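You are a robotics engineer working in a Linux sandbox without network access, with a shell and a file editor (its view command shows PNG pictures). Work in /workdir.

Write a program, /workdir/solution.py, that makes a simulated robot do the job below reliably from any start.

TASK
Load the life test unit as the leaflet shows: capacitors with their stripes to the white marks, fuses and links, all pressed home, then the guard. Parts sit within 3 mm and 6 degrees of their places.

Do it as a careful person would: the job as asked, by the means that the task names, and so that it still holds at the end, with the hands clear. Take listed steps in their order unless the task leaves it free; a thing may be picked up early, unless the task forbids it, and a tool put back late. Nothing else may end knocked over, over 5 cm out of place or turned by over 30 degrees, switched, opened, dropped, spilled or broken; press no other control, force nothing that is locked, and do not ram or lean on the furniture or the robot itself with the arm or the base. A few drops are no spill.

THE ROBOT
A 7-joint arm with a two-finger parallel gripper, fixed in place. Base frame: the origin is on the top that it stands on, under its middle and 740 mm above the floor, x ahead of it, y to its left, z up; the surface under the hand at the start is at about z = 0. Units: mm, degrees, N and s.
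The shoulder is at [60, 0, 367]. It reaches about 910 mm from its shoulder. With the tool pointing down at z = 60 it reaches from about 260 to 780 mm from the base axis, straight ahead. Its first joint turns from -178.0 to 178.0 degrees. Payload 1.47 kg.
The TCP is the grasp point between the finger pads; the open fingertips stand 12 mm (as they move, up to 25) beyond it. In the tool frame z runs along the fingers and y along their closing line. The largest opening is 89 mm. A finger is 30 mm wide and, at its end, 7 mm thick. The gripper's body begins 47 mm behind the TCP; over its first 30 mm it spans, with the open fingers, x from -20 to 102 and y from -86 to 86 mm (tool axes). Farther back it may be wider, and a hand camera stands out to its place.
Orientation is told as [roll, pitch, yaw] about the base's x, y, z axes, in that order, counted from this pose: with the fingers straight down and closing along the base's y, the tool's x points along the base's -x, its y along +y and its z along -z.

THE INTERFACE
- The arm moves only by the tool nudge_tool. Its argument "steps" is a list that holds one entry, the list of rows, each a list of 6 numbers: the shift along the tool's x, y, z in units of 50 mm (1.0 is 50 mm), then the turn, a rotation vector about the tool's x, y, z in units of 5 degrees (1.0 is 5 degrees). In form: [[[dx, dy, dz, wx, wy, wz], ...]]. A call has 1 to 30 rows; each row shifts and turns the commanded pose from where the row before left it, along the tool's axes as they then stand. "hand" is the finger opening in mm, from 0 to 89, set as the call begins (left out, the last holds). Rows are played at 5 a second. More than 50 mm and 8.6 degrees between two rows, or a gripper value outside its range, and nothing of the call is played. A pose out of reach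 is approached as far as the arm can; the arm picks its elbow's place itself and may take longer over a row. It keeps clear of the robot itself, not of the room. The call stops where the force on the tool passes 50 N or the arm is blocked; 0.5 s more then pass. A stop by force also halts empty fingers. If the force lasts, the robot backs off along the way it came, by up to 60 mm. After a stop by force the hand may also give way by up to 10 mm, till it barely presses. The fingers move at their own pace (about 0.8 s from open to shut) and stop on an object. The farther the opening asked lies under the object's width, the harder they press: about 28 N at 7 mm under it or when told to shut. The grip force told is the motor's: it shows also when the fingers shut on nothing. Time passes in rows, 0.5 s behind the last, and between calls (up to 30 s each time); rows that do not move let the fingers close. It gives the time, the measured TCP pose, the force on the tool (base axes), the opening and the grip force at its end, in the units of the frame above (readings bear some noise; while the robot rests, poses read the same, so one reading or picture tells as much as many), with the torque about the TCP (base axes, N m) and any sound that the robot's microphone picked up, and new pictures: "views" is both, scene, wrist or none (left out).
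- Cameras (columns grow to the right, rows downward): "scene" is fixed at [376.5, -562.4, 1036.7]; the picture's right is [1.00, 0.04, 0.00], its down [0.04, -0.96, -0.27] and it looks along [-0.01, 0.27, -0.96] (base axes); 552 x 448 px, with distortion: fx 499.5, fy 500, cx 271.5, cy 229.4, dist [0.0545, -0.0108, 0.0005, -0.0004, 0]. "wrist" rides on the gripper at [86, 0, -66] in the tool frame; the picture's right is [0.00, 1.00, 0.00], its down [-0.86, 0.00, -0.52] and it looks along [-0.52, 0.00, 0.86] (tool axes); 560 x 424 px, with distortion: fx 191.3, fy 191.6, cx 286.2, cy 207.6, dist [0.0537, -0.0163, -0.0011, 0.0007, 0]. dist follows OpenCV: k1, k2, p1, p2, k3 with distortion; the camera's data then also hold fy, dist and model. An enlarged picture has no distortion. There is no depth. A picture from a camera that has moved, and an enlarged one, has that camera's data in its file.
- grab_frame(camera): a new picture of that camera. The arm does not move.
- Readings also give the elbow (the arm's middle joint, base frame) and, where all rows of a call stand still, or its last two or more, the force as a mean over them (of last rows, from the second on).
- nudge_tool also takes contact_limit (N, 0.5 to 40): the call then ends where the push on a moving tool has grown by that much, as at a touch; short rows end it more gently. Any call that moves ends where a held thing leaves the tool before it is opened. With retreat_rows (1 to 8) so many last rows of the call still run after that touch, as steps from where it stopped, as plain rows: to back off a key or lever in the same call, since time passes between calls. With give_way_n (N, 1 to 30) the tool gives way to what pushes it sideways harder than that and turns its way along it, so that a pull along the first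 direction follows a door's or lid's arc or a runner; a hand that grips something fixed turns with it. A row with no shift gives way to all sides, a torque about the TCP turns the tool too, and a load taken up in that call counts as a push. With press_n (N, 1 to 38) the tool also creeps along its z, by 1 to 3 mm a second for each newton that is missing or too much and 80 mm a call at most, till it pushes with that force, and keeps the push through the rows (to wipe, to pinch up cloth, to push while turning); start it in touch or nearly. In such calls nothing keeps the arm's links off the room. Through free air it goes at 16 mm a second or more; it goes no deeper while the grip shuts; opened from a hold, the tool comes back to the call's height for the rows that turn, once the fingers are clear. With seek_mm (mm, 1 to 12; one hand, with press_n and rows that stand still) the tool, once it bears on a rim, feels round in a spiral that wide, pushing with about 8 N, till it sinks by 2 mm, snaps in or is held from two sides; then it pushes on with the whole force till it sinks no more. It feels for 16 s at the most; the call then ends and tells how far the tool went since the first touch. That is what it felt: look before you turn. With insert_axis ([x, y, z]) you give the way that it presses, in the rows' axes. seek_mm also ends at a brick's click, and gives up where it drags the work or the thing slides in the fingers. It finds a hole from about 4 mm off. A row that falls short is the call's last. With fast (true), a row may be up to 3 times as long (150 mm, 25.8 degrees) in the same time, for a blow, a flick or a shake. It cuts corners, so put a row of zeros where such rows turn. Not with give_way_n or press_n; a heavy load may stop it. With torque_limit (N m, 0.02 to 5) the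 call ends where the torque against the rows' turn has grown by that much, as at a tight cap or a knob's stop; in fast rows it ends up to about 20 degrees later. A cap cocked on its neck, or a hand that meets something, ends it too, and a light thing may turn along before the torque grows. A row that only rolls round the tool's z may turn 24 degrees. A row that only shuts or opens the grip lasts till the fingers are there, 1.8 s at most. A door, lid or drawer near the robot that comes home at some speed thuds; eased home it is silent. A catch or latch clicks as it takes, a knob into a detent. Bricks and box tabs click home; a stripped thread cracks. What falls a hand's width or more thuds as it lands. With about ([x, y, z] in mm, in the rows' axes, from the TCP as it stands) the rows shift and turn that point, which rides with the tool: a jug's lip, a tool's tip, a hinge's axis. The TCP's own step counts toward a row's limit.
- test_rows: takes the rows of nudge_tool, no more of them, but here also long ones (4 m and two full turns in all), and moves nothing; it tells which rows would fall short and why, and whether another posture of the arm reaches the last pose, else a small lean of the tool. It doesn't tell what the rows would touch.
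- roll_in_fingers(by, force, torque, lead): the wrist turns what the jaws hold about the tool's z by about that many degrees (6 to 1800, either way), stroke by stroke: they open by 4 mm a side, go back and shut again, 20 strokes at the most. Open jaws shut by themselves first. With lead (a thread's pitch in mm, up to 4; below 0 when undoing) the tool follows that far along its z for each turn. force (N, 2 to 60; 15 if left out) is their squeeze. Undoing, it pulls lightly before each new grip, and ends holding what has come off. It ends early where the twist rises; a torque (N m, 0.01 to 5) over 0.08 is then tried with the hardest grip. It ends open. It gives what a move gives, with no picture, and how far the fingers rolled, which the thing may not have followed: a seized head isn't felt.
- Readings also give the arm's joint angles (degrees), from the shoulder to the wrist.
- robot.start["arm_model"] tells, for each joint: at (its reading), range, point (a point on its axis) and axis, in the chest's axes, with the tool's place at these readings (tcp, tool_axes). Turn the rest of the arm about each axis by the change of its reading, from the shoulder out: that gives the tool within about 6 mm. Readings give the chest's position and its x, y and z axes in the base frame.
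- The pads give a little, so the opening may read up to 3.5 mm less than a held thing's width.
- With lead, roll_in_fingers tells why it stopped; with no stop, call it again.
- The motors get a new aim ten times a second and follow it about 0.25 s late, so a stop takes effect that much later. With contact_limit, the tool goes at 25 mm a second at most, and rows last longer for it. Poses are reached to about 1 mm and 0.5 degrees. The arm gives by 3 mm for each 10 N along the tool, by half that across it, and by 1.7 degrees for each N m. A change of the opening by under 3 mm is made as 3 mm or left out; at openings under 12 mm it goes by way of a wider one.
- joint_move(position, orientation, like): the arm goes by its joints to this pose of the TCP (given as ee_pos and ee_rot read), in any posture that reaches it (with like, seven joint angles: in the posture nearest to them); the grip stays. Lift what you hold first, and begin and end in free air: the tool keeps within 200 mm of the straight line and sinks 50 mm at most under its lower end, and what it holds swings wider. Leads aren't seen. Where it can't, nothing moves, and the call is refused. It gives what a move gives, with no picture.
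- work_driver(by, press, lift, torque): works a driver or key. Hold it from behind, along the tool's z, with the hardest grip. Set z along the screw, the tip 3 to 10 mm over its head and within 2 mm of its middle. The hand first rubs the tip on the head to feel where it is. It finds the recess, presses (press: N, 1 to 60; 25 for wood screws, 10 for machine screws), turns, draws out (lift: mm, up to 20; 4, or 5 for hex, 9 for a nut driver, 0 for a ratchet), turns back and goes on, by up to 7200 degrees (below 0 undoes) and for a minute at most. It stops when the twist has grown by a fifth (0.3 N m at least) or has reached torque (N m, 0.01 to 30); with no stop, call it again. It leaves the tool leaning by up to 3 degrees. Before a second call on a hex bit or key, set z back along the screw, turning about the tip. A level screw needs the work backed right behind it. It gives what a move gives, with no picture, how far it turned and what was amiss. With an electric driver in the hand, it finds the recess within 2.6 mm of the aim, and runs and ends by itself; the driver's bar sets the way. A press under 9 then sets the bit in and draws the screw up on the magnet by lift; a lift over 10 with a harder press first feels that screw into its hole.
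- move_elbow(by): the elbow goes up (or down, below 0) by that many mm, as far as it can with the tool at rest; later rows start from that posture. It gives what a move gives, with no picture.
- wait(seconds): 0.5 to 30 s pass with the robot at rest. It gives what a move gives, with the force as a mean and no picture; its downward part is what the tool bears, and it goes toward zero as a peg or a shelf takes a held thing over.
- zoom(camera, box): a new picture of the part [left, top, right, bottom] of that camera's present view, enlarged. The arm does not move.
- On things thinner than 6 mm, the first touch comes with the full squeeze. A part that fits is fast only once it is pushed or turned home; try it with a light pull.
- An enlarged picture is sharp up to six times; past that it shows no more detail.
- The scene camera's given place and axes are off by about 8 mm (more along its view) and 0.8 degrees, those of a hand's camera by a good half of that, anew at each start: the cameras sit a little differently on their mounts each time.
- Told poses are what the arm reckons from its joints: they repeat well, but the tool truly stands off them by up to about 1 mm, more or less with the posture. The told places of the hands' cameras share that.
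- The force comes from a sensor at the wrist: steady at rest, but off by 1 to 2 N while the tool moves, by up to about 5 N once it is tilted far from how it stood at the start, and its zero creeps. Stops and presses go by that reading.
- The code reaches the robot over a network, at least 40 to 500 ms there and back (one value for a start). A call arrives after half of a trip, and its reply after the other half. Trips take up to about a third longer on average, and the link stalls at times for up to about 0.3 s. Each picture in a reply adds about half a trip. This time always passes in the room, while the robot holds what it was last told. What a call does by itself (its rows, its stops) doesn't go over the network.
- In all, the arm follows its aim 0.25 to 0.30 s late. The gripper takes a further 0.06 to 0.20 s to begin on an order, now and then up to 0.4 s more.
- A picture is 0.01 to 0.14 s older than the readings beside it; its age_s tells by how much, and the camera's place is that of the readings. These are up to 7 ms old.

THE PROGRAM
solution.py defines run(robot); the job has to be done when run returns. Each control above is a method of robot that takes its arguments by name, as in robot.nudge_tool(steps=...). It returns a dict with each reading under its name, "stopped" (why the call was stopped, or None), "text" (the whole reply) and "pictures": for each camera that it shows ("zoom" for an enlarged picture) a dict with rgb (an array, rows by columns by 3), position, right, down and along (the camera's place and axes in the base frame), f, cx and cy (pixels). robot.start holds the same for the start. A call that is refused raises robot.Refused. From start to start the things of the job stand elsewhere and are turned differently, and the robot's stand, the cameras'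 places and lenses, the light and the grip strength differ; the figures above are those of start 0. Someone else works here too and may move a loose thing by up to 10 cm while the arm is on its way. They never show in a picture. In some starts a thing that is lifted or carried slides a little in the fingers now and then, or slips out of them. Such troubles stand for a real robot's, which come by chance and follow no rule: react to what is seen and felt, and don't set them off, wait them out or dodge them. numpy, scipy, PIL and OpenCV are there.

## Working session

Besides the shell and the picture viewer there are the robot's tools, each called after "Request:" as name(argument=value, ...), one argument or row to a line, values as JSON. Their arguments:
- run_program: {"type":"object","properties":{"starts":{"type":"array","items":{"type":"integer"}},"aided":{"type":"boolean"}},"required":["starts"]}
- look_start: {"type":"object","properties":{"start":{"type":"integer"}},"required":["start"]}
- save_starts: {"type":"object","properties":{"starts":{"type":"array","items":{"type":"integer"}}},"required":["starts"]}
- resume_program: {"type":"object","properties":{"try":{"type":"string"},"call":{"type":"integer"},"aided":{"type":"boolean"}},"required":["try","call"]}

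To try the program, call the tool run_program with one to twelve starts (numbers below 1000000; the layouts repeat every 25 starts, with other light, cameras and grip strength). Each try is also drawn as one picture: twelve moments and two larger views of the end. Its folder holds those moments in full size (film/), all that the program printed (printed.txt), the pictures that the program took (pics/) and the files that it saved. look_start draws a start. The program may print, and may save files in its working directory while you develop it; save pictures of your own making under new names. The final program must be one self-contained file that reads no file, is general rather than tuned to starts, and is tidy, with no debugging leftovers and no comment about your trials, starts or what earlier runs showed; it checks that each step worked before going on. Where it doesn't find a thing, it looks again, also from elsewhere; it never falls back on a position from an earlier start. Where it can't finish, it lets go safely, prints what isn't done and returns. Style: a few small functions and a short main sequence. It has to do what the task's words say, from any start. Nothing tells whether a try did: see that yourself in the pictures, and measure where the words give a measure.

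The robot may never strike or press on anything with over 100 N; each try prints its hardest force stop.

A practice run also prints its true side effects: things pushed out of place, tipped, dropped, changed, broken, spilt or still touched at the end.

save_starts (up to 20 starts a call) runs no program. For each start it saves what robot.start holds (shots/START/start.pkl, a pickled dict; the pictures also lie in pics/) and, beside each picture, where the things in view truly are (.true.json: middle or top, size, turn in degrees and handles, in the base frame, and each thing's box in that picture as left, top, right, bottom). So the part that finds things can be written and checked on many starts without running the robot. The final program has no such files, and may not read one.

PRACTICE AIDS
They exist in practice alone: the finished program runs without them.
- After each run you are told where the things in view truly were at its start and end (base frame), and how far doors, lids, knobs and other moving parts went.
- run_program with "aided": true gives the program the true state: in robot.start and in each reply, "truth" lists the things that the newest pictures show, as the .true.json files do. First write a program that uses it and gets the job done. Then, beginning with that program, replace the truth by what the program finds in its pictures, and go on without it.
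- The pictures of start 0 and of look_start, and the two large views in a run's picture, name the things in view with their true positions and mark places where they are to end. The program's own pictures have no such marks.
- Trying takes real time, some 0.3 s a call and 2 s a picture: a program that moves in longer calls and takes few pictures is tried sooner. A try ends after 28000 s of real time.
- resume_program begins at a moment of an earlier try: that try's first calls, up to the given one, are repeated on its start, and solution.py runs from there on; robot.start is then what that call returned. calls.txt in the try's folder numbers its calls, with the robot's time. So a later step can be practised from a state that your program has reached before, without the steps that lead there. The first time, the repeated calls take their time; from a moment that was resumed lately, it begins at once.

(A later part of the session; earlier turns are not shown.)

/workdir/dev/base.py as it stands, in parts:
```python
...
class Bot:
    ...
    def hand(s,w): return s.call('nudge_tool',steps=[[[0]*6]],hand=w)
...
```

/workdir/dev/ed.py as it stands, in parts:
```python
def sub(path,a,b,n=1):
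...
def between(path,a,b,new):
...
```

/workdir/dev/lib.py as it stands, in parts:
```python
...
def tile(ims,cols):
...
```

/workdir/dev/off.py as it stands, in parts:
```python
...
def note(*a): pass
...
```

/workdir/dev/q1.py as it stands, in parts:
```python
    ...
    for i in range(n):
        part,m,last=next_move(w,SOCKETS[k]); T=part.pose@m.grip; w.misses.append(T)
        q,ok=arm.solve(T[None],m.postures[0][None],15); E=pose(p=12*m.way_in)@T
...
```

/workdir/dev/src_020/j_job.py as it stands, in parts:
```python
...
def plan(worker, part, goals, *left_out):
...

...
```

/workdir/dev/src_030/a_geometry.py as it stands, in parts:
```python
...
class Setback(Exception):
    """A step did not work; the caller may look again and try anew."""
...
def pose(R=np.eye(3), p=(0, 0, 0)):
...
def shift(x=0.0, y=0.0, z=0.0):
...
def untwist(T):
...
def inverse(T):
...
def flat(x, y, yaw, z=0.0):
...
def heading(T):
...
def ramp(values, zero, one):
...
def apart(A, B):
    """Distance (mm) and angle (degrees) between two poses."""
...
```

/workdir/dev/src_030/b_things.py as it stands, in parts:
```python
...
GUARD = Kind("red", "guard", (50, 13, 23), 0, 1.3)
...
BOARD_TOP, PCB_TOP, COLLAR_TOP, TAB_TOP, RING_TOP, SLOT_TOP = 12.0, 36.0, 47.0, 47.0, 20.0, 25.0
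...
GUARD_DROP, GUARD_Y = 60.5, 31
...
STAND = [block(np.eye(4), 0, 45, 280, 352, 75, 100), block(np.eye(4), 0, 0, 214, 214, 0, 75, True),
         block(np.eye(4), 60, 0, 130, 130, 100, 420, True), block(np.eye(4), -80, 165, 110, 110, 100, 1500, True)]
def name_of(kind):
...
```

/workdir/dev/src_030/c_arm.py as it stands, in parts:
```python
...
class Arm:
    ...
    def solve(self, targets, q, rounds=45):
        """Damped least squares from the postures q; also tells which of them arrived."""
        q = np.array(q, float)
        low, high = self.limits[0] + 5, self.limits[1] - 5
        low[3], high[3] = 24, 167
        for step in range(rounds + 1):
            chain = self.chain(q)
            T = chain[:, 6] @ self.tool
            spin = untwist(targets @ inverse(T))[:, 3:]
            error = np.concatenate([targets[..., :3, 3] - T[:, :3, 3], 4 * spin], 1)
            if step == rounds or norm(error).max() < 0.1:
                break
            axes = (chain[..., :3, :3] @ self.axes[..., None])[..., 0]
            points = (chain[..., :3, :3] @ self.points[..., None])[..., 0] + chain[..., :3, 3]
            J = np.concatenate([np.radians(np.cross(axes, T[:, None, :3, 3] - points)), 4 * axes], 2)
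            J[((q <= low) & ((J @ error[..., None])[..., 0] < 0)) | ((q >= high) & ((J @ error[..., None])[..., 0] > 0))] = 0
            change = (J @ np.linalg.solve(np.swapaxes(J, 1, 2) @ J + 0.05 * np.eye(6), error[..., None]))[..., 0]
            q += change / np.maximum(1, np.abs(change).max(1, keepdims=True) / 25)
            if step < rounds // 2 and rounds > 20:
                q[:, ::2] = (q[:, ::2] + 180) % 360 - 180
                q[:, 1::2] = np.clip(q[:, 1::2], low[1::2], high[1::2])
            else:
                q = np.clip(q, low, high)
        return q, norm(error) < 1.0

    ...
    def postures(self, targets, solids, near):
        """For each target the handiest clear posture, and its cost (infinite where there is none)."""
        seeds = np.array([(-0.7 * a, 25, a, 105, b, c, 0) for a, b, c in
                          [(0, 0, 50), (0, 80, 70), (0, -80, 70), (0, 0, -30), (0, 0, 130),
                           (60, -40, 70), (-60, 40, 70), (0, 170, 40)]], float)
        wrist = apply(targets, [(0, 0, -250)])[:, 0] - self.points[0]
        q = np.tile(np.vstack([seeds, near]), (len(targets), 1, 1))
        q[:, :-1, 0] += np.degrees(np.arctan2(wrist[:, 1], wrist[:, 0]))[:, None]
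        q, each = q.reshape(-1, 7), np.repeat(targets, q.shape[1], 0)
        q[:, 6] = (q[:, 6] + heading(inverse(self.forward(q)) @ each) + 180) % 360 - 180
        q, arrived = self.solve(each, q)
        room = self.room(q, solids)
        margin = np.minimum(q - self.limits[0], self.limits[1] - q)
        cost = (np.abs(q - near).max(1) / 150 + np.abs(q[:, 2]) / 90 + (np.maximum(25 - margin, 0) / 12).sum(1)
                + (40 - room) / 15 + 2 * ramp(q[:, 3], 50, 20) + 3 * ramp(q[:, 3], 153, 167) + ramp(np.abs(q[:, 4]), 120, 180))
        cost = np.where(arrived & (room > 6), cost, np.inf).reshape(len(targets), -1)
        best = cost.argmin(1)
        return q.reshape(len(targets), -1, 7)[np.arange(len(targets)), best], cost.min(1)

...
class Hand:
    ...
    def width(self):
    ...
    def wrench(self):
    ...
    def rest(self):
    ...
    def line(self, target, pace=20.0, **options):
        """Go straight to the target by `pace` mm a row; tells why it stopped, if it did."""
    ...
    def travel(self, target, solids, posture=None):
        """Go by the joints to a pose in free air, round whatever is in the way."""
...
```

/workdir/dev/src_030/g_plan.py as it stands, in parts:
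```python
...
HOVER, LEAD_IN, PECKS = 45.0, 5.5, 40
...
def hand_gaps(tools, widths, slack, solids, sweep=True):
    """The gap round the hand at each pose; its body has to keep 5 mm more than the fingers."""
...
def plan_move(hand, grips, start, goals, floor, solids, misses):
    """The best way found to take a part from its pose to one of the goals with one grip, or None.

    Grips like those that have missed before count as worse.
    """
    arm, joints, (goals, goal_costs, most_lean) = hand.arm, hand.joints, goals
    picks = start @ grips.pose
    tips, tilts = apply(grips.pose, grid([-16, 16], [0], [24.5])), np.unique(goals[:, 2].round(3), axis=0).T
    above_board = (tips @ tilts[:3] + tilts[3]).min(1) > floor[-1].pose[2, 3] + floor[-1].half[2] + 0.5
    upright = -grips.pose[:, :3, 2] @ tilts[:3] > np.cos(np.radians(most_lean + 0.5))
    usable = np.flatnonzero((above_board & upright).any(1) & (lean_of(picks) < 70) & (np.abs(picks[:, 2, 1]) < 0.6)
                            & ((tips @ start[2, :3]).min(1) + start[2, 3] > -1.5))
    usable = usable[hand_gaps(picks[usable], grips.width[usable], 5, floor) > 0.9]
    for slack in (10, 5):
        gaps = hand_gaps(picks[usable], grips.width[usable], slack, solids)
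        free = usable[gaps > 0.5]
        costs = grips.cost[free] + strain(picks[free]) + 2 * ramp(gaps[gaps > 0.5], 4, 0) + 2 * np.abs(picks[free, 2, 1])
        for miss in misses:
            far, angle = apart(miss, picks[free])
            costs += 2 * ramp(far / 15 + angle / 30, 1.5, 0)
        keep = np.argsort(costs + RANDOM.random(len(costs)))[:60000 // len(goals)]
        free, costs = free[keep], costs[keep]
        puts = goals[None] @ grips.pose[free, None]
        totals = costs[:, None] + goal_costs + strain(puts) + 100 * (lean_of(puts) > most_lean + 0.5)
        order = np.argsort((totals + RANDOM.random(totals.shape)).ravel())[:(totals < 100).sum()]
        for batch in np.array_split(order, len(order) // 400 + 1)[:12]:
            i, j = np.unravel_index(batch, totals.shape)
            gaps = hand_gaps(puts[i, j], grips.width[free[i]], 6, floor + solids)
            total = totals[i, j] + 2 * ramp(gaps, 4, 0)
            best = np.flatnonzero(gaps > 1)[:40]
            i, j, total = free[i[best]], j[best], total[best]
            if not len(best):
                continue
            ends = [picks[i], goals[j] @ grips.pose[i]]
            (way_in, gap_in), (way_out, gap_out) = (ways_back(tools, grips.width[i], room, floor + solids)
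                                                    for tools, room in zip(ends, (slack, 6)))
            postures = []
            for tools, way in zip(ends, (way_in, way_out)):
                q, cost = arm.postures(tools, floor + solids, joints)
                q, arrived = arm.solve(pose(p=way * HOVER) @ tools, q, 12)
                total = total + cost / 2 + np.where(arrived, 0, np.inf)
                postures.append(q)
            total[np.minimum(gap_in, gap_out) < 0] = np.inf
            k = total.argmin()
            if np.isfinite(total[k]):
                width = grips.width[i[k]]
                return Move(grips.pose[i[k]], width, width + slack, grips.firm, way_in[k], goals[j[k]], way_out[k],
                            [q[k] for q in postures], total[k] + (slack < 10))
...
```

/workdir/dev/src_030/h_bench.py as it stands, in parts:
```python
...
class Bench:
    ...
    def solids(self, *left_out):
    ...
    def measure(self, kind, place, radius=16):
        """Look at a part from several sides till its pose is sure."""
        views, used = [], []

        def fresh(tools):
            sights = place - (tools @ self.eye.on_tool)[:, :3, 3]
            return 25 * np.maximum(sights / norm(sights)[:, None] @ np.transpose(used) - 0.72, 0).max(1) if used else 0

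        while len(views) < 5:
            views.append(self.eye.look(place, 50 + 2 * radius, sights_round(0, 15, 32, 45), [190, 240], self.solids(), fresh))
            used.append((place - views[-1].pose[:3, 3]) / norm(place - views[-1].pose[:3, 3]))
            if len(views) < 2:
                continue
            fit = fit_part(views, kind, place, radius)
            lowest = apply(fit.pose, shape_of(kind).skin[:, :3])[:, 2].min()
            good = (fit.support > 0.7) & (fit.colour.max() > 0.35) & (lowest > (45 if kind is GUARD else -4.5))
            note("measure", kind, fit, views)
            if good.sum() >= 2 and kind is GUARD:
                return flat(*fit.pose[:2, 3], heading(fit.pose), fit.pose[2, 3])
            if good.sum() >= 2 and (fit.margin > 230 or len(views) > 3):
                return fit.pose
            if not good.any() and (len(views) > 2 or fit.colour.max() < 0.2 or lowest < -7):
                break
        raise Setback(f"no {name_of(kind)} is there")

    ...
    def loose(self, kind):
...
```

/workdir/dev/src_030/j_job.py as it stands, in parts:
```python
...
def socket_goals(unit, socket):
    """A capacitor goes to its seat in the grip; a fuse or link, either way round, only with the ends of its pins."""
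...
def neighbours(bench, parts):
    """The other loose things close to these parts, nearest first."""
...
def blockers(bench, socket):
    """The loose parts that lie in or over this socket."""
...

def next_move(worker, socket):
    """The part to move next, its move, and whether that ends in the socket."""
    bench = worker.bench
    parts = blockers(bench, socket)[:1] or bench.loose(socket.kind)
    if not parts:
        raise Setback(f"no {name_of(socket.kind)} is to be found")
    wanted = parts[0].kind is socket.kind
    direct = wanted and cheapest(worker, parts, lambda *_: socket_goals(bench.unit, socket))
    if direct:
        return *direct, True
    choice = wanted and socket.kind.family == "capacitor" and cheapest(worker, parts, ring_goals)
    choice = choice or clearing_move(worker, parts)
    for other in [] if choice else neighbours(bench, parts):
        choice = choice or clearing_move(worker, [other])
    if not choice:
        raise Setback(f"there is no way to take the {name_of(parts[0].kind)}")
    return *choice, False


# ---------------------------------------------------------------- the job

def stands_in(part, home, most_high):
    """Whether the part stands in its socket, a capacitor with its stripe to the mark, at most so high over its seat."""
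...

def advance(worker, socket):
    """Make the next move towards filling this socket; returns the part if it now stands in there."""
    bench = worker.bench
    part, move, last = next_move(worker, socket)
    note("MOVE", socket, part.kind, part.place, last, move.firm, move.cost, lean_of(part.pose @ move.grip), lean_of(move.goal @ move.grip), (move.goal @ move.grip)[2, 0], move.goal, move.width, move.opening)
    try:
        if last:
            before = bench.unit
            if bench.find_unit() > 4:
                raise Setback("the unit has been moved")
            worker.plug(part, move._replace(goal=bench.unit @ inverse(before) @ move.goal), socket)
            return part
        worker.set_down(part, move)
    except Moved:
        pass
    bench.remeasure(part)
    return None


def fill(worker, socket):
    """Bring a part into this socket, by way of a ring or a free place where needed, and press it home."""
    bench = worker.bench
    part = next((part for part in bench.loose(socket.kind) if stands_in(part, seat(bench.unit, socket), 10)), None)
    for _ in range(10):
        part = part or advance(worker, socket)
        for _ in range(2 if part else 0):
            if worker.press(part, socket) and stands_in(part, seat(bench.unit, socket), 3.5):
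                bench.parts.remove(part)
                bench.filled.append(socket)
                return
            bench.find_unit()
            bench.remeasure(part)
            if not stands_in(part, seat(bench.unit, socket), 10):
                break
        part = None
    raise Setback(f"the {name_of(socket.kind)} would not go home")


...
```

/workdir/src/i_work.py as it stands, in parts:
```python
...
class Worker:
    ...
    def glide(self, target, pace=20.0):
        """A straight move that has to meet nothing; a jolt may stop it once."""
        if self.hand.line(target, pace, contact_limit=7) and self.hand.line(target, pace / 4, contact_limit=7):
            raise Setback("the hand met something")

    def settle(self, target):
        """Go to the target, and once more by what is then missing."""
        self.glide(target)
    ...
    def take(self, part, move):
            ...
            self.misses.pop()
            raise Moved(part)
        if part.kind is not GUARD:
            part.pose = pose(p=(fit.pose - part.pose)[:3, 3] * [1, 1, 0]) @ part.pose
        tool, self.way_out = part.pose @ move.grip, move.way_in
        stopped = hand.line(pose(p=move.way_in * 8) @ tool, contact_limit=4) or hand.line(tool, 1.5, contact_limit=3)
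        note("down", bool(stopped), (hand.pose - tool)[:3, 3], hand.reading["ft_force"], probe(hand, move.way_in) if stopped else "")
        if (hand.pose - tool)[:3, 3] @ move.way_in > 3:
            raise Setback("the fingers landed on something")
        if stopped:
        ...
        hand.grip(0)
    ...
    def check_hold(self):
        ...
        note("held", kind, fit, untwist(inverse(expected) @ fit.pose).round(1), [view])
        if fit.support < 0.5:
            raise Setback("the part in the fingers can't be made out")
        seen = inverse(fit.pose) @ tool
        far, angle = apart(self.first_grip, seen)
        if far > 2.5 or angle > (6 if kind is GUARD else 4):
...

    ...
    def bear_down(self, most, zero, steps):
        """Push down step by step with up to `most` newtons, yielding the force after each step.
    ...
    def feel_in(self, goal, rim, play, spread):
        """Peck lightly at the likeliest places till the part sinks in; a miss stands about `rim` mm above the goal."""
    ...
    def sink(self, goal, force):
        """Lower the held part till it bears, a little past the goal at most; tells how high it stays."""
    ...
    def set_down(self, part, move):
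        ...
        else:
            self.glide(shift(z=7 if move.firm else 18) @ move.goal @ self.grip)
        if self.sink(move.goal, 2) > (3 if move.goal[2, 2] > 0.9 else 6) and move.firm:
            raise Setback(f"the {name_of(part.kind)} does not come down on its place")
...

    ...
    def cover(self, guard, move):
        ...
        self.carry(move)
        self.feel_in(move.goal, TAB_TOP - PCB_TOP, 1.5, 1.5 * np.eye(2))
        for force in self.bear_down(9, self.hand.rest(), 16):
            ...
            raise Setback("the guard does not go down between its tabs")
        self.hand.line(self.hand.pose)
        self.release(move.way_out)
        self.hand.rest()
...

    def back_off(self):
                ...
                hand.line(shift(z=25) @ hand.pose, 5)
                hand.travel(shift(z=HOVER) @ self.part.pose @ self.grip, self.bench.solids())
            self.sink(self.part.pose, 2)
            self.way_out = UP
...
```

```bash
cd /workdir; export OMP_NUM_THREADS=1 OPENBLAS_NUM_THREADS=1; cat dev/ed.py; python3 - <<'E'
exec(open('dev/ed.py').read())
sub(C,'''        low, high = self.limits[0] + 5, self.limits[1] - 5
        low[3], high[3] = 24, 167''','''        low, high = self.limits[0] + 7, self.limits[1] - 7
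        low[3], high[3] = 24, 164''')
sub(C,'''        q = np.tile(np.vstack([seeds, near]), (len(targets), 1, 1))
''','''        near = np.broadcast_to(near, (len(targets), 7))[:, None]
        q = np.concatenate([np.tile(seeds, (len(targets), 1, 1)), near], 1)
''')
sub(C,'''        q, each = q.reshape(-1, 7), np.repeat(targets, q.shape[1], 0)
''','''        q, each, near = q.reshape(-1, 7), np.repeat(targets, q.shape[1], 0), np.repeat(near[:, 0], q.shape[1], 0)
''')
sub(C,'3 * ramp(q[:, 3], 153, 167)','3 * ramp(q[:, 3], 153, 165)')
sub(G,'''    arm, joints, (goals, goal_costs, most_lean) = hand.arm, hand.joints, goals
''','''    arm, (goals, goal_costs, most_lean) = hand.arm, goals
''')
sub(G,'''        for miss in misses:
            far, angle = apart(miss, picks[free])
            costs += 2 * ramp(far / 15 + angle / 30, 1.5, 0)
''','''        costs += 4 * ramp(hand_gaps(picks[free], grips.width[free], slack, STAND), 16, 5)
        for miss in misses:
            far, angle = apart(miss, picks[free])
            costs += 2.5 * ramp(far / 15 + angle / 30, 1.8, 0)
''')
sub(G,'''            total = totals[i, j] + 2 * ramp(gaps, 4, 0)
''','''            total = totals[i, j] + 2 * ramp(gaps, 4, 0) + 4 * ramp(hand_gaps(puts[i, j], grips.width[free[i]], 6, STAND), 16, 5)
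''')
sub(G,'''            postures = []
            for tools, way in zip(ends, (way_in, way_out)):
                q, cost = arm.postures(tools, floor + solids, joints)
''','''            postures, q = [], hand.joints
            for tools, way in zip(ends, (way_in, way_out)):
                q, cost = arm.postures(tools, floor + solids, q)
''')
sub(H,'''                return flat(*fit.pose[:2, 3], heading(fit.pose), fit.pose[2, 3])
''','''                rests = self.level + GUARD_DROP + np.array([0, BOARD_TOP, PCB_TOP])
                z = next((rest for rest in rests if abs(rest - fit.pose[2, 3]) < 4), fit.pose[2, 3])
                return flat(*fit.pose[:2, 3], heading(fit.pose), z)
''')
sub(I,'''        if self.hand.line(target, pace, contact_limit=7) and self.hand.line(target, pace / 4, contact_limit=7):
            raise Setback("the hand met something")
''','''        if self.hand.line(target, pace, contact_limit=7) and self.hand.line(target, pace / 4, contact_limit=7):
            raise Setback("the hand met something")
        if self.part and not self.holding:
            raise Setback("the part has slipped out")
''')
sub(I,'"the fingers landed on something"','"the fingers did not get down to the part"')
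sub(I,'''        if fit.support < 0.5:
            raise Setback("the part in the fingers can't be made out")
        seen = inverse(fit.pose) @ tool
''','''        if fit.support < (0.3 if kind is GUARD else 0.5):
            raise Setback("the part in the fingers can't be made out")
        seen = inverse(fit.pose) @ tool
''')
sub(I,'''        if self.sink(move.goal, 2) > (3 if move.goal[2, 2] > 0.9 else 6) and move.firm:''','''        if self.sink(move.goal, 2) > 7 and move.firm:''')
sub(I,'''            self.glide(shift(z=7 if move.firm else 18) @ move.goal @ self.grip)''','''            self.glide(shift(z=11 if move.firm else 18) @ move.goal @ self.grip)''')
between(I,'''        self.feel_in(move.goal, TAB_TOP - PCB_TOP''','''        self.hand.line(self.hand.pose)
''','''        self.settle(shift(z=TAB_TOP - PCB_TOP + 12) @ move.goal @ self.grip)
        zero, borne = self.hand.rest(), 0
        if self.sink(move.goal, 2) > TAB_TOP - PCB_TOP + 9:
            raise Setback("the guard meets something above its tabs")
        for force in self.bear_down(9, zero, 14):
            note("  lower", untwist(inverse(move.goal) @ self.held_pose).round(1), self.hand.wrench.round(2), force)
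            borne = borne + 1 if force > 5 else 0
            if borne > 2:
                break
''')
sub(I,'''                hand.travel(shift(z=HOVER) @ self.part.pose @ self.grip, self.bench.solids())
''','''                hand.travel(shift(z=HOVER) @ self.part.pose @ self.grip, self.bench.solids())
''')
between(J,'def next_move(worker, socket):','''

# ---------------------------------------------------------------- the job''','''def next_move(worker, socket, detours):
    """The part to move next, its move, and whether that ends in the socket.

    A roundabout way is taken only where the straighter ones are hard, and less readily after each detour.
    """
    bench = worker.bench
    parts = blockers(bench, socket)[:1] or bench.loose(socket.kind)
    if not parts:
        raise Setback(f"no {name_of(socket.kind)} is to be found")
    ways = [(2, clearing_move, parts)] + [(4, clearing_move, [other]) for other in neighbours(bench, parts)]
    if parts[0].kind is socket.kind:
        by_ring = [(1, cheapest, parts, ring_goals)] if socket.kind.family == "capacitor" else []
        ways = [(0, cheapest, parts, lambda *_: socket_goals(bench.unit, socket))] + by_ring + ways
    best, least = None, np.inf
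    for rank, plan, *arguments in ways:
        surcharge = 2 * rank * (1 + detours)
        choice = least > 9 + surcharge and plan(worker, *arguments)
        if choice and choice[1].cost + surcharge < least:
            best, least = (*choice, rank == 0), choice[1].cost + surcharge
    if not best:
        raise Setback(f"there is no way to take the {name_of(parts[0].kind)}")
    return best
''')
sub(J,'def advance(worker, socket):','def advance(worker, socket, detours):')
sub(J,'next_move(worker, socket)\n','next_move(worker, socket, detours)\n')
sub(J,'''    for _ in range(10):
        part = part or advance(worker, socket)''','''    for detours in range(10):
        part = part or advance(worker, socket, detours)''')
sub(J,'tries=7','tries=12')
E
sed -n '/def cover(self/,/def back_off/p' src/i_work.py; sed -n '/def next_move/,/^def stands_in/p' src/j_job.py | tail -12; sed -i 's/next_move(w,SOCKETS\[k\])/next_move(w,SOCKETS[k],0)/' dev/q1.py; python3 dev/q1.py; cat dev/sim.py
```

```text
def sub(path,a,b,n=1):
    s=open(path).read(); assert s.count(a)>=1,(path,a); open(path,'w').write(s.replace(a,b) if n==0 else s.replace(a,b,n))
def between(path,a,b,new):
    s=open(path).read(); i=s.index(a); j=s.index(b,i); open(path,'w').write(s[:i]+new+s[j:])
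A,B,C,D,E,F,G,H,I,J=(__import__('glob').glob(f'/workdir/src/{c}_*.py')[0] for c in 'abcdefghij')
    def cover(self, guard, move):
        """Set the guard down between its tabs."""
        self.take(guard, move)
        self.carry(move)
        self.settle(shift(z=TAB_TOP - PCB_TOP + 12) @ move.goal @ self.grip)
        zero, borne = self.hand.rest(), 0
        if self.sink(move.goal, 2) > TAB_TOP - PCB_TOP + 9:
            raise Setback("the guard meets something above its tabs")
        for force in self.bear_down(9, zero, 14):
            note("  lower", untwist(inverse(move.goal) @ self.held_pose).round(1), self.hand.wrench.round(2), force)
            borne = borne + 1 if force > 5 else 0
            if borne > 2:
                break
        self.hand.line(self.hand.pose)
        self.release(move.way_out)
        self.hand.rest()
        view = self.eye.snap(guard.place, 100)
        fit = refit(view, GUARD, move.goal, resting(move.goal), 2)
        far, angle = apart(move.goal, fit.pose)
        note("home", GUARD, fit, far, angle, [view])
        if fit.support < 0.6 or far > 3 or angle > 4:
            raise Setback("the guard does not sit in its place")

    def back_off(self):
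        surcharge = 2 * rank * (1 + detours)
        choice = least > 9 + surcharge and plan(worker, *arguments)
        if choice and choice[1].cost + surcharge < least:
            best, least = (*choice, rank == 0), choice[1].cost + surcharge
    if not best:
        raise Setback(f"there is no way to take the {name_of(parts[0].kind)}")
    return best


# ---------------------------------------------------------------- the job

def stands_in(part, home, most_high):
030_start15 4 8.8 [181. -19.  44.] [-0.61  0.35 -0.71] [-0.61  0.35  0.71] [ 0.61 -0.35  0.71] [22.6 31.1 22.5 39. ] [[ -76.   36.   43.  156.  -30.   50. -149.]] [40.] [ -80.   31.   51.  152.  -23.   57. -153.]
030_start15 4 8.6 [168.  -9.  49.] [-0.72  0.14 -0.68] [-0.7  -0.12  0.71] [ 0.72 -0.14  0.68] [17.5 22.6 18.2 31.3] [[ 48.  36. -44. 155.  38.  57. 138.]] [40.] [ 51.  31. -51. 152.  30.  63. 142.]
030_start15 4 8.4 [178. -14.  50.] [-0.66  0.24 -0.71] [ 0.66 -0.24 -0.71] [ 0.66 -0.24  0.71] [20.1 40.  19.8 40. ] [[ 43.  34. -45. 155.  40.  57. -26.]] [40.] [ 46.  30. -53. 152.  32.  63. -22.]
030_start15 4 10.1 [170.  -3.  43.] [-0.49 -0.09 -0.87] [ 0.85  0.15 -0.5 ] [0.49 0.09 0.87] [20.  27.8 20.  35.2] [[-103.   79.   68.  164.  -85.   93.   49.]] [40.] [-101.   78.   79.  162.  -74.   95.   49.]
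030_start15 4 9.8 [173.  -2.  44.] [-0.7  -0.12 -0.71] [-0.7  -0.12  0.71] [0.7  0.12 0.71] [24.7 21.1 24.7 29.4] [[ -51.   35.   43.  156.  -41.   55. -152.]] [40.] [ -54.   31.   51.  152.  -32.   62. -157.]
030_start15 4 9.6 [166. -12.  54.] [-0.68  0.26 -0.68] [ 0.71 -0.   -0.71] [ 0.68 -0.26  0.68] [17.8 36.6 17.8 40. ] [[ 43.  34. -45. 156.  40.  58. -41.]] [40.] [ 46.  30. -53. 152.  32.  65. -37.]
030_start15 5 2.6 [309.   7.  43.] [-0.26 -0.03 -0.97] [ 0.96  0.13 -0.26] [ 0. -0.  1.] [40. 40. 40. 40.] [[ 56.  24. -43. 156.  41.  27. -34.]] [40.] [ 77.  13. -68. 160.  23.  33. -22.]
030_start15 5 2.8 [305.   6.  44.] [-0.26 -0.03 -0.97] [-0.96 -0.13  0.26] [ 0. -0.  1.] [40. 40. 40. 40.] [[ 115.  -31. -126.  155.  -57.   36. -144.]] [40.] [  95.  -28. -103.  158.  -48.   43. -150.]
030_start15 5 4.1 [313.  13.  45.] [-0.23 -0.28 -0.93] [-0.97 -0.06  0.25] [-0.03  0.26  0.97] [40. 40. 40. 40.] [[   2.   17.    6.  155.  -36.   28. -143.]] [40.] [   2.    6.   10.  158.  -25.   36. -150.]
030_start5 5 6.1 [208.  31.  45.] [-0.47  0.17 -0.87] [-0.82  0.29  0.5 ] [0. 0. 1.] [40.  33.6 40.  33.6] [[  -6.   40.    1.  136. -168.  -34.    3.]] [40.] [  -4.   31.   -1.  139. -168.  -39.    3.]
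030_start5 5 6.4 [208.  31.  45.] [-0.47  0.17 -0.87] [ 0.82 -0.29 -0.5 ] [-0. -0.  1.] [40. 40. 40. 40.] [[ 47.  19. -37. 164.  43.  38. -15.]] [40.] [ 96.  34. -83. 164.  54.  62. -23.]
from lib import *
import sys
cv2.setNumThreads(1)
R=pickle.load(open('fits.pkl','rb'))
class H: pass
def world(s):
    d=data(s); kit,leaf=pickle.load(open('kits.pkl','rb'))[s]
    h=H(); h.arm=Arm(d['start']); h.joints=np.array([0,0,0,80,0,80,0.]); b=Bench(h,None); b.kit=kit; b.leaflet=leaf; b.unit=flat(*d['unit'][:2,3],heading(d['unit']))
    for r in R:
        if r['s']==s:
            T=shift(z=1)@r['T']
            if (s,r['i'])==(12,9): T=shift(*r['t']['centre'])@turn('z',r['t']['yaw'])@turn('x',90)@shift(z=5.6)
            if r['i']==0: T=flat(*T[:2,3],heading(T),72.5)
            b.parts.append(Part(ORDER[r['i']],T))
    return b,Worker(b)
def one(s):
    b,w=world(s); out=[]; T0=time.time()
    for i,so in enumerate(SOCKETS):
        o=f'{i}:'
        for _ in range(6):
            t0=time.time()
            try: part,m,last=next_move(w,so)
            except Setback:
                o+='NONE'; pickle.dump((b.kit,b.leaflet,b.unit,[(KINDS.index(p.kind),p.pose) for p in b.parts],[SOCKETS.index(x) for x in b.filled]),open(f'none_{s}_{i}.pkl','wb')); b.filled.append(so); break
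            a,c=part.pose@m.grip,m.goal@m.grip
            o+=('' if part.kind is so.kind else f'({name_of(part.kind)})')+f"{m.cost:.0f}|{lean_of(a):.0f}>{lean_of(c):.0f}"+(('U' if c[2,0]>0 else 'D') if last and i>5 else '')+('!' if m.opening-m.width<10 else '')+(f'({time.time()-t0:.0f}s)' if time.time()-t0>8 else '')
            part.pose=m.goal; w.hand.joints=m.postures[1]
            if last: b.parts.remove(part); b.filled.append(so); break
            o+='P,' if not m.firm else 'R,' if m.goal[2,2]>.9 else 'L,'
        out.append(o)
    if b.loose(GUARD):
        g=b.loose(GUARD)[0]; m=cheapest(w,[g],lambda *_:Goals(b.unit@flat(0,GUARD_Y,np.array([0,180]),PCB_TOP+GUARD_DROP),np.zeros(2),25)); out.append('G:'+(f'{m[1].cost:.0f}' if m else 'NONE'))
    print(s,f'[{time.time()-T0:.0f}s]',' '.join(out),flush=True)
if __name__=='__main__':
    from multiprocessing import Pool
    Pool(2).map(one,[int(a) for a in sys.argv[1:]] or range(25),1)
```

```bash
cd /workdir; ls; ls src dev; wc -l src/*.py; cat dev/mk.sh; cat dev/note.py
```

```text
dev
pics
runs
shots
solution.py
src
start0
dev:
a.png
b.png
ba.py
base.py
cols.pkl
e1.py
e10.py
e11.py
e12.py
e13.py
e14.py
e2.py
e3.py
e4.py
e5.py
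e6.py
e7.py
e8.py
e9.py
ed.py
fits.pkl
he3.npy
kits.pkl
lib.py
m0.png
m1.png
mk.sh
mont.py
none1.py
none2.py
note.py
ns.py
off.py
pk.py
q1.py
res.py
sb.py
sheet.py
sim.out
sim.py
src_020
src_026
src_030
st.py
t.py
t2.py
t3.py
t4.py
t5.py
t6.py
t7.py
tf.py
tp.py
ts.py
ut.py

src:
a_geometry.py
b_things.py
c_arm.py
d_camera.py
e_bench.py
f_fit.py
g_plan.py
h_bench.py
i_work.py
j_job.py
  130 src/a_geometry.py
   79 src/b_things.py
  260 src/c_arm.py
  139 src/d_camera.py
  214 src/e_bench.py
  239 src/f_fit.py
  156 src/g_plan.py
  164 src/h_bench.py
  340 src/i_work.py
  238 src/j_job.py
 1959 total
#!/bin/bash
cd /workdir; cat src/[a-y]_*.py "$@" > solution.py; date
import time as _time, pickle as _pickle, traceback as _tb
np.set_printoptions(precision=2,suppress=True,linewidth=200)
_N={'n':0,'hand':None}
def _overlay(view,kind,T,size=240,span=62):
    e=Evidence(view,kind,T[:3,3]); _,_,px,run=e.outline(T[None]); c=view.project(T[:3,3]); k=size/(span*e.scale)
    M=np.array([[k,0,size/2-k*c[0]],[0,k,size/2-k*c[1]]]); im=cv2.warpAffine(np.clip(view.rgb,0,255).astype('u1'),M,(size,size),flags=cv2.INTER_AREA)
    for p,r in zip(px,run):
        a,b=((p+s*r-c)*k+size/2 for s in (-.25,.25)); cv2.line(im,tuple(np.round(np.clip(a,-999,999)*16).astype(int)),tuple(np.round(np.clip(b,-999,999)*16).astype(int)),(0,255,0),1,cv2.LINE_AA,4)
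    return im
def _fmt(a):
    if isinstance(a,Kind): return name_of(a)
    if isinstance(a,Fit): return f"at {a.pose[:3,3].round(1)} z{a.pose[:3,2].round(2)} sup {np.round(a.support,2)} col {np.round(a.colour,2)} mar {a.margin:.0f}"
    if isinstance(a,Socket): return f"socket{SOCKETS.index(a)}"
    if isinstance(a,(float,np.floating)): return f"{a:.2f}"
    if isinstance(a,np.ndarray) and a.shape==(4,4): return str(untwist(a).round(1))
    return str(a)
def note(*a):
    views=[v for x in a if isinstance(x,list) for v in x if isinstance(v,View)]
    a=[x for x in a if not(isinstance(x,list) and x and isinstance(x[0],View))]; tag=''
    if views:
        _N['n']+=1; tag=f"[{_N['n']:03d}]"; kind=[x for x in a if isinstance(x,Kind)]; fit=[x for x in a if isinstance(x,Fit)]
        im=np.hstack([_overlay(v,kind[0],fit[0].pose) if fit else np.clip(v.rgb,0,255).astype('u1') for v in views]).copy()
        cv2.putText(im,f"{_N['n']} {a[0]}",(2,12),0,.42,(255,0,255),1,cv2.LINE_AA); cv2.imwrite(f"n{_N['n']:03d}.jpg",im[...,::-1])
    h=_N['hand']; kind=[x for x in a if isinstance(x,Kind)]; fit=[x for x in a if isinstance(x,Fit)]
    if kind and fit and _N.get('truth'):
        k=kind[0]; T=fit[0].pose; c=apply(T,[(0,0,-k.pin_length/2 if k is not GUARD else -24.5)])[0]
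        ts=[t for t in _N['truth'] if k.family in t['name'] and (k.colour in t['name'] or k is GUARD)]
        if ts:
            t=min(ts,key=lambda t:norm(c-t['centre'])); a.append(f"| err {(c-t['centre']).round(1)} tilt {t['tilt']} yaw {t['yaw']:.0f}/{heading(T):.0f}")
    with open('log.txt','a') as f: f.write(f"t{h.reading['time']:.0f} c{_N.get('calls',0)} cpu{_time.process_time():.0f} {tag} "+' '.join(map(_fmt,a))+'\n')
_init,_call=Hand.__init__,Hand.call
def _i(self,robot): _init(self,robot); _N['hand']=self
def _c(self,control,**k):
    _N['calls']=_N.get('calls',0)+1
    r=_call(self,control,**k)
    if r.get('truth'): _N['truth']=r['truth']
    if 'sound' in r['text'] or 'thud' in r['text'] or 'click' in r['text'].replace("brick's click",''): note('SOUND',[l for l in r['text'].split('\n') if 'sound' in l or 'thud' in l or 'click' in l])
    if r.get('stopped') and 'as much as was asked' not in r['stopped']: note('STOPPED',control,r['stopped'][:150])
    return r
Hand.__init__,Hand.call=_i,_c

_persist=persist
def persist(worker,step,*a,**k):
    b,e=worker.bench,worker.eye; tag=str(SOCKETS.index(a[0])) if a else step.__name__
    if not _N.get('saved'): _N['saved']=1; _pickle.dump({k:v for k,v in worker.hand.robot.start.items()},open('start.pkl','wb'))
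    if b.unit is not None:
        _pickle.dump(dict(mount=e.mount,gains=e.gains,unit=b.unit,kit=b.kit,leaf=b.leaflet,level=b.level,parts=[(tuple(p.kind),p.pose) for p in b.parts],filled=[SOCKETS.index(s) for s in b.filled],calls=_N['calls']),open(f'state{tag}.pkl','wb'))
    note('=====',tag,'call',_N.get('calls',0))
    return _persist(worker,step,*a,**k)
import builtins as _b
def print(*a): note('PRINT',*a); (a[0]!='Setback:') and _b.print(*a)

class Cap(Exception): pass
def probe(hand,way):
    f0=hand.rest(); aim=hand.aim
    hand.step(pose(p=-1.8*way)@aim); d=hand.wrench-f0; F,M=d[:3],d[3:]
    hand.step(aim); R=hand.pose[:3,:3]
    return f"PROBE F{(F@R).round(1)} r{((np.cross(F,M)*1000/max(F@F,.1))@R).round(0)} up{(UP@R).round(2)} q{hand.joints.round()}"
_rec=recover
def recover(worker):
    _N['setbacks']=_N.get('setbacks',0)+1
    if _N['setbacks']>_N.get('most',8): worker.back_off(); raise Cap('setbacks')
    _rec(worker)
_c2=Hand.call
def _c3(self,control,**k):
    if self.reading['time']-self.robot.start['time']>_N.get('limit',3600) and not _N.get('t0'): raise Cap('time')
    return _c2(self,control,**k)
Hand.call=_c3
_run=run
def run(robot):
    try: _run(robot)
    except Cap as c: print('CAP',c)
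    note('END wall',_time.time()-_T0)
_T0=_time.time()
```

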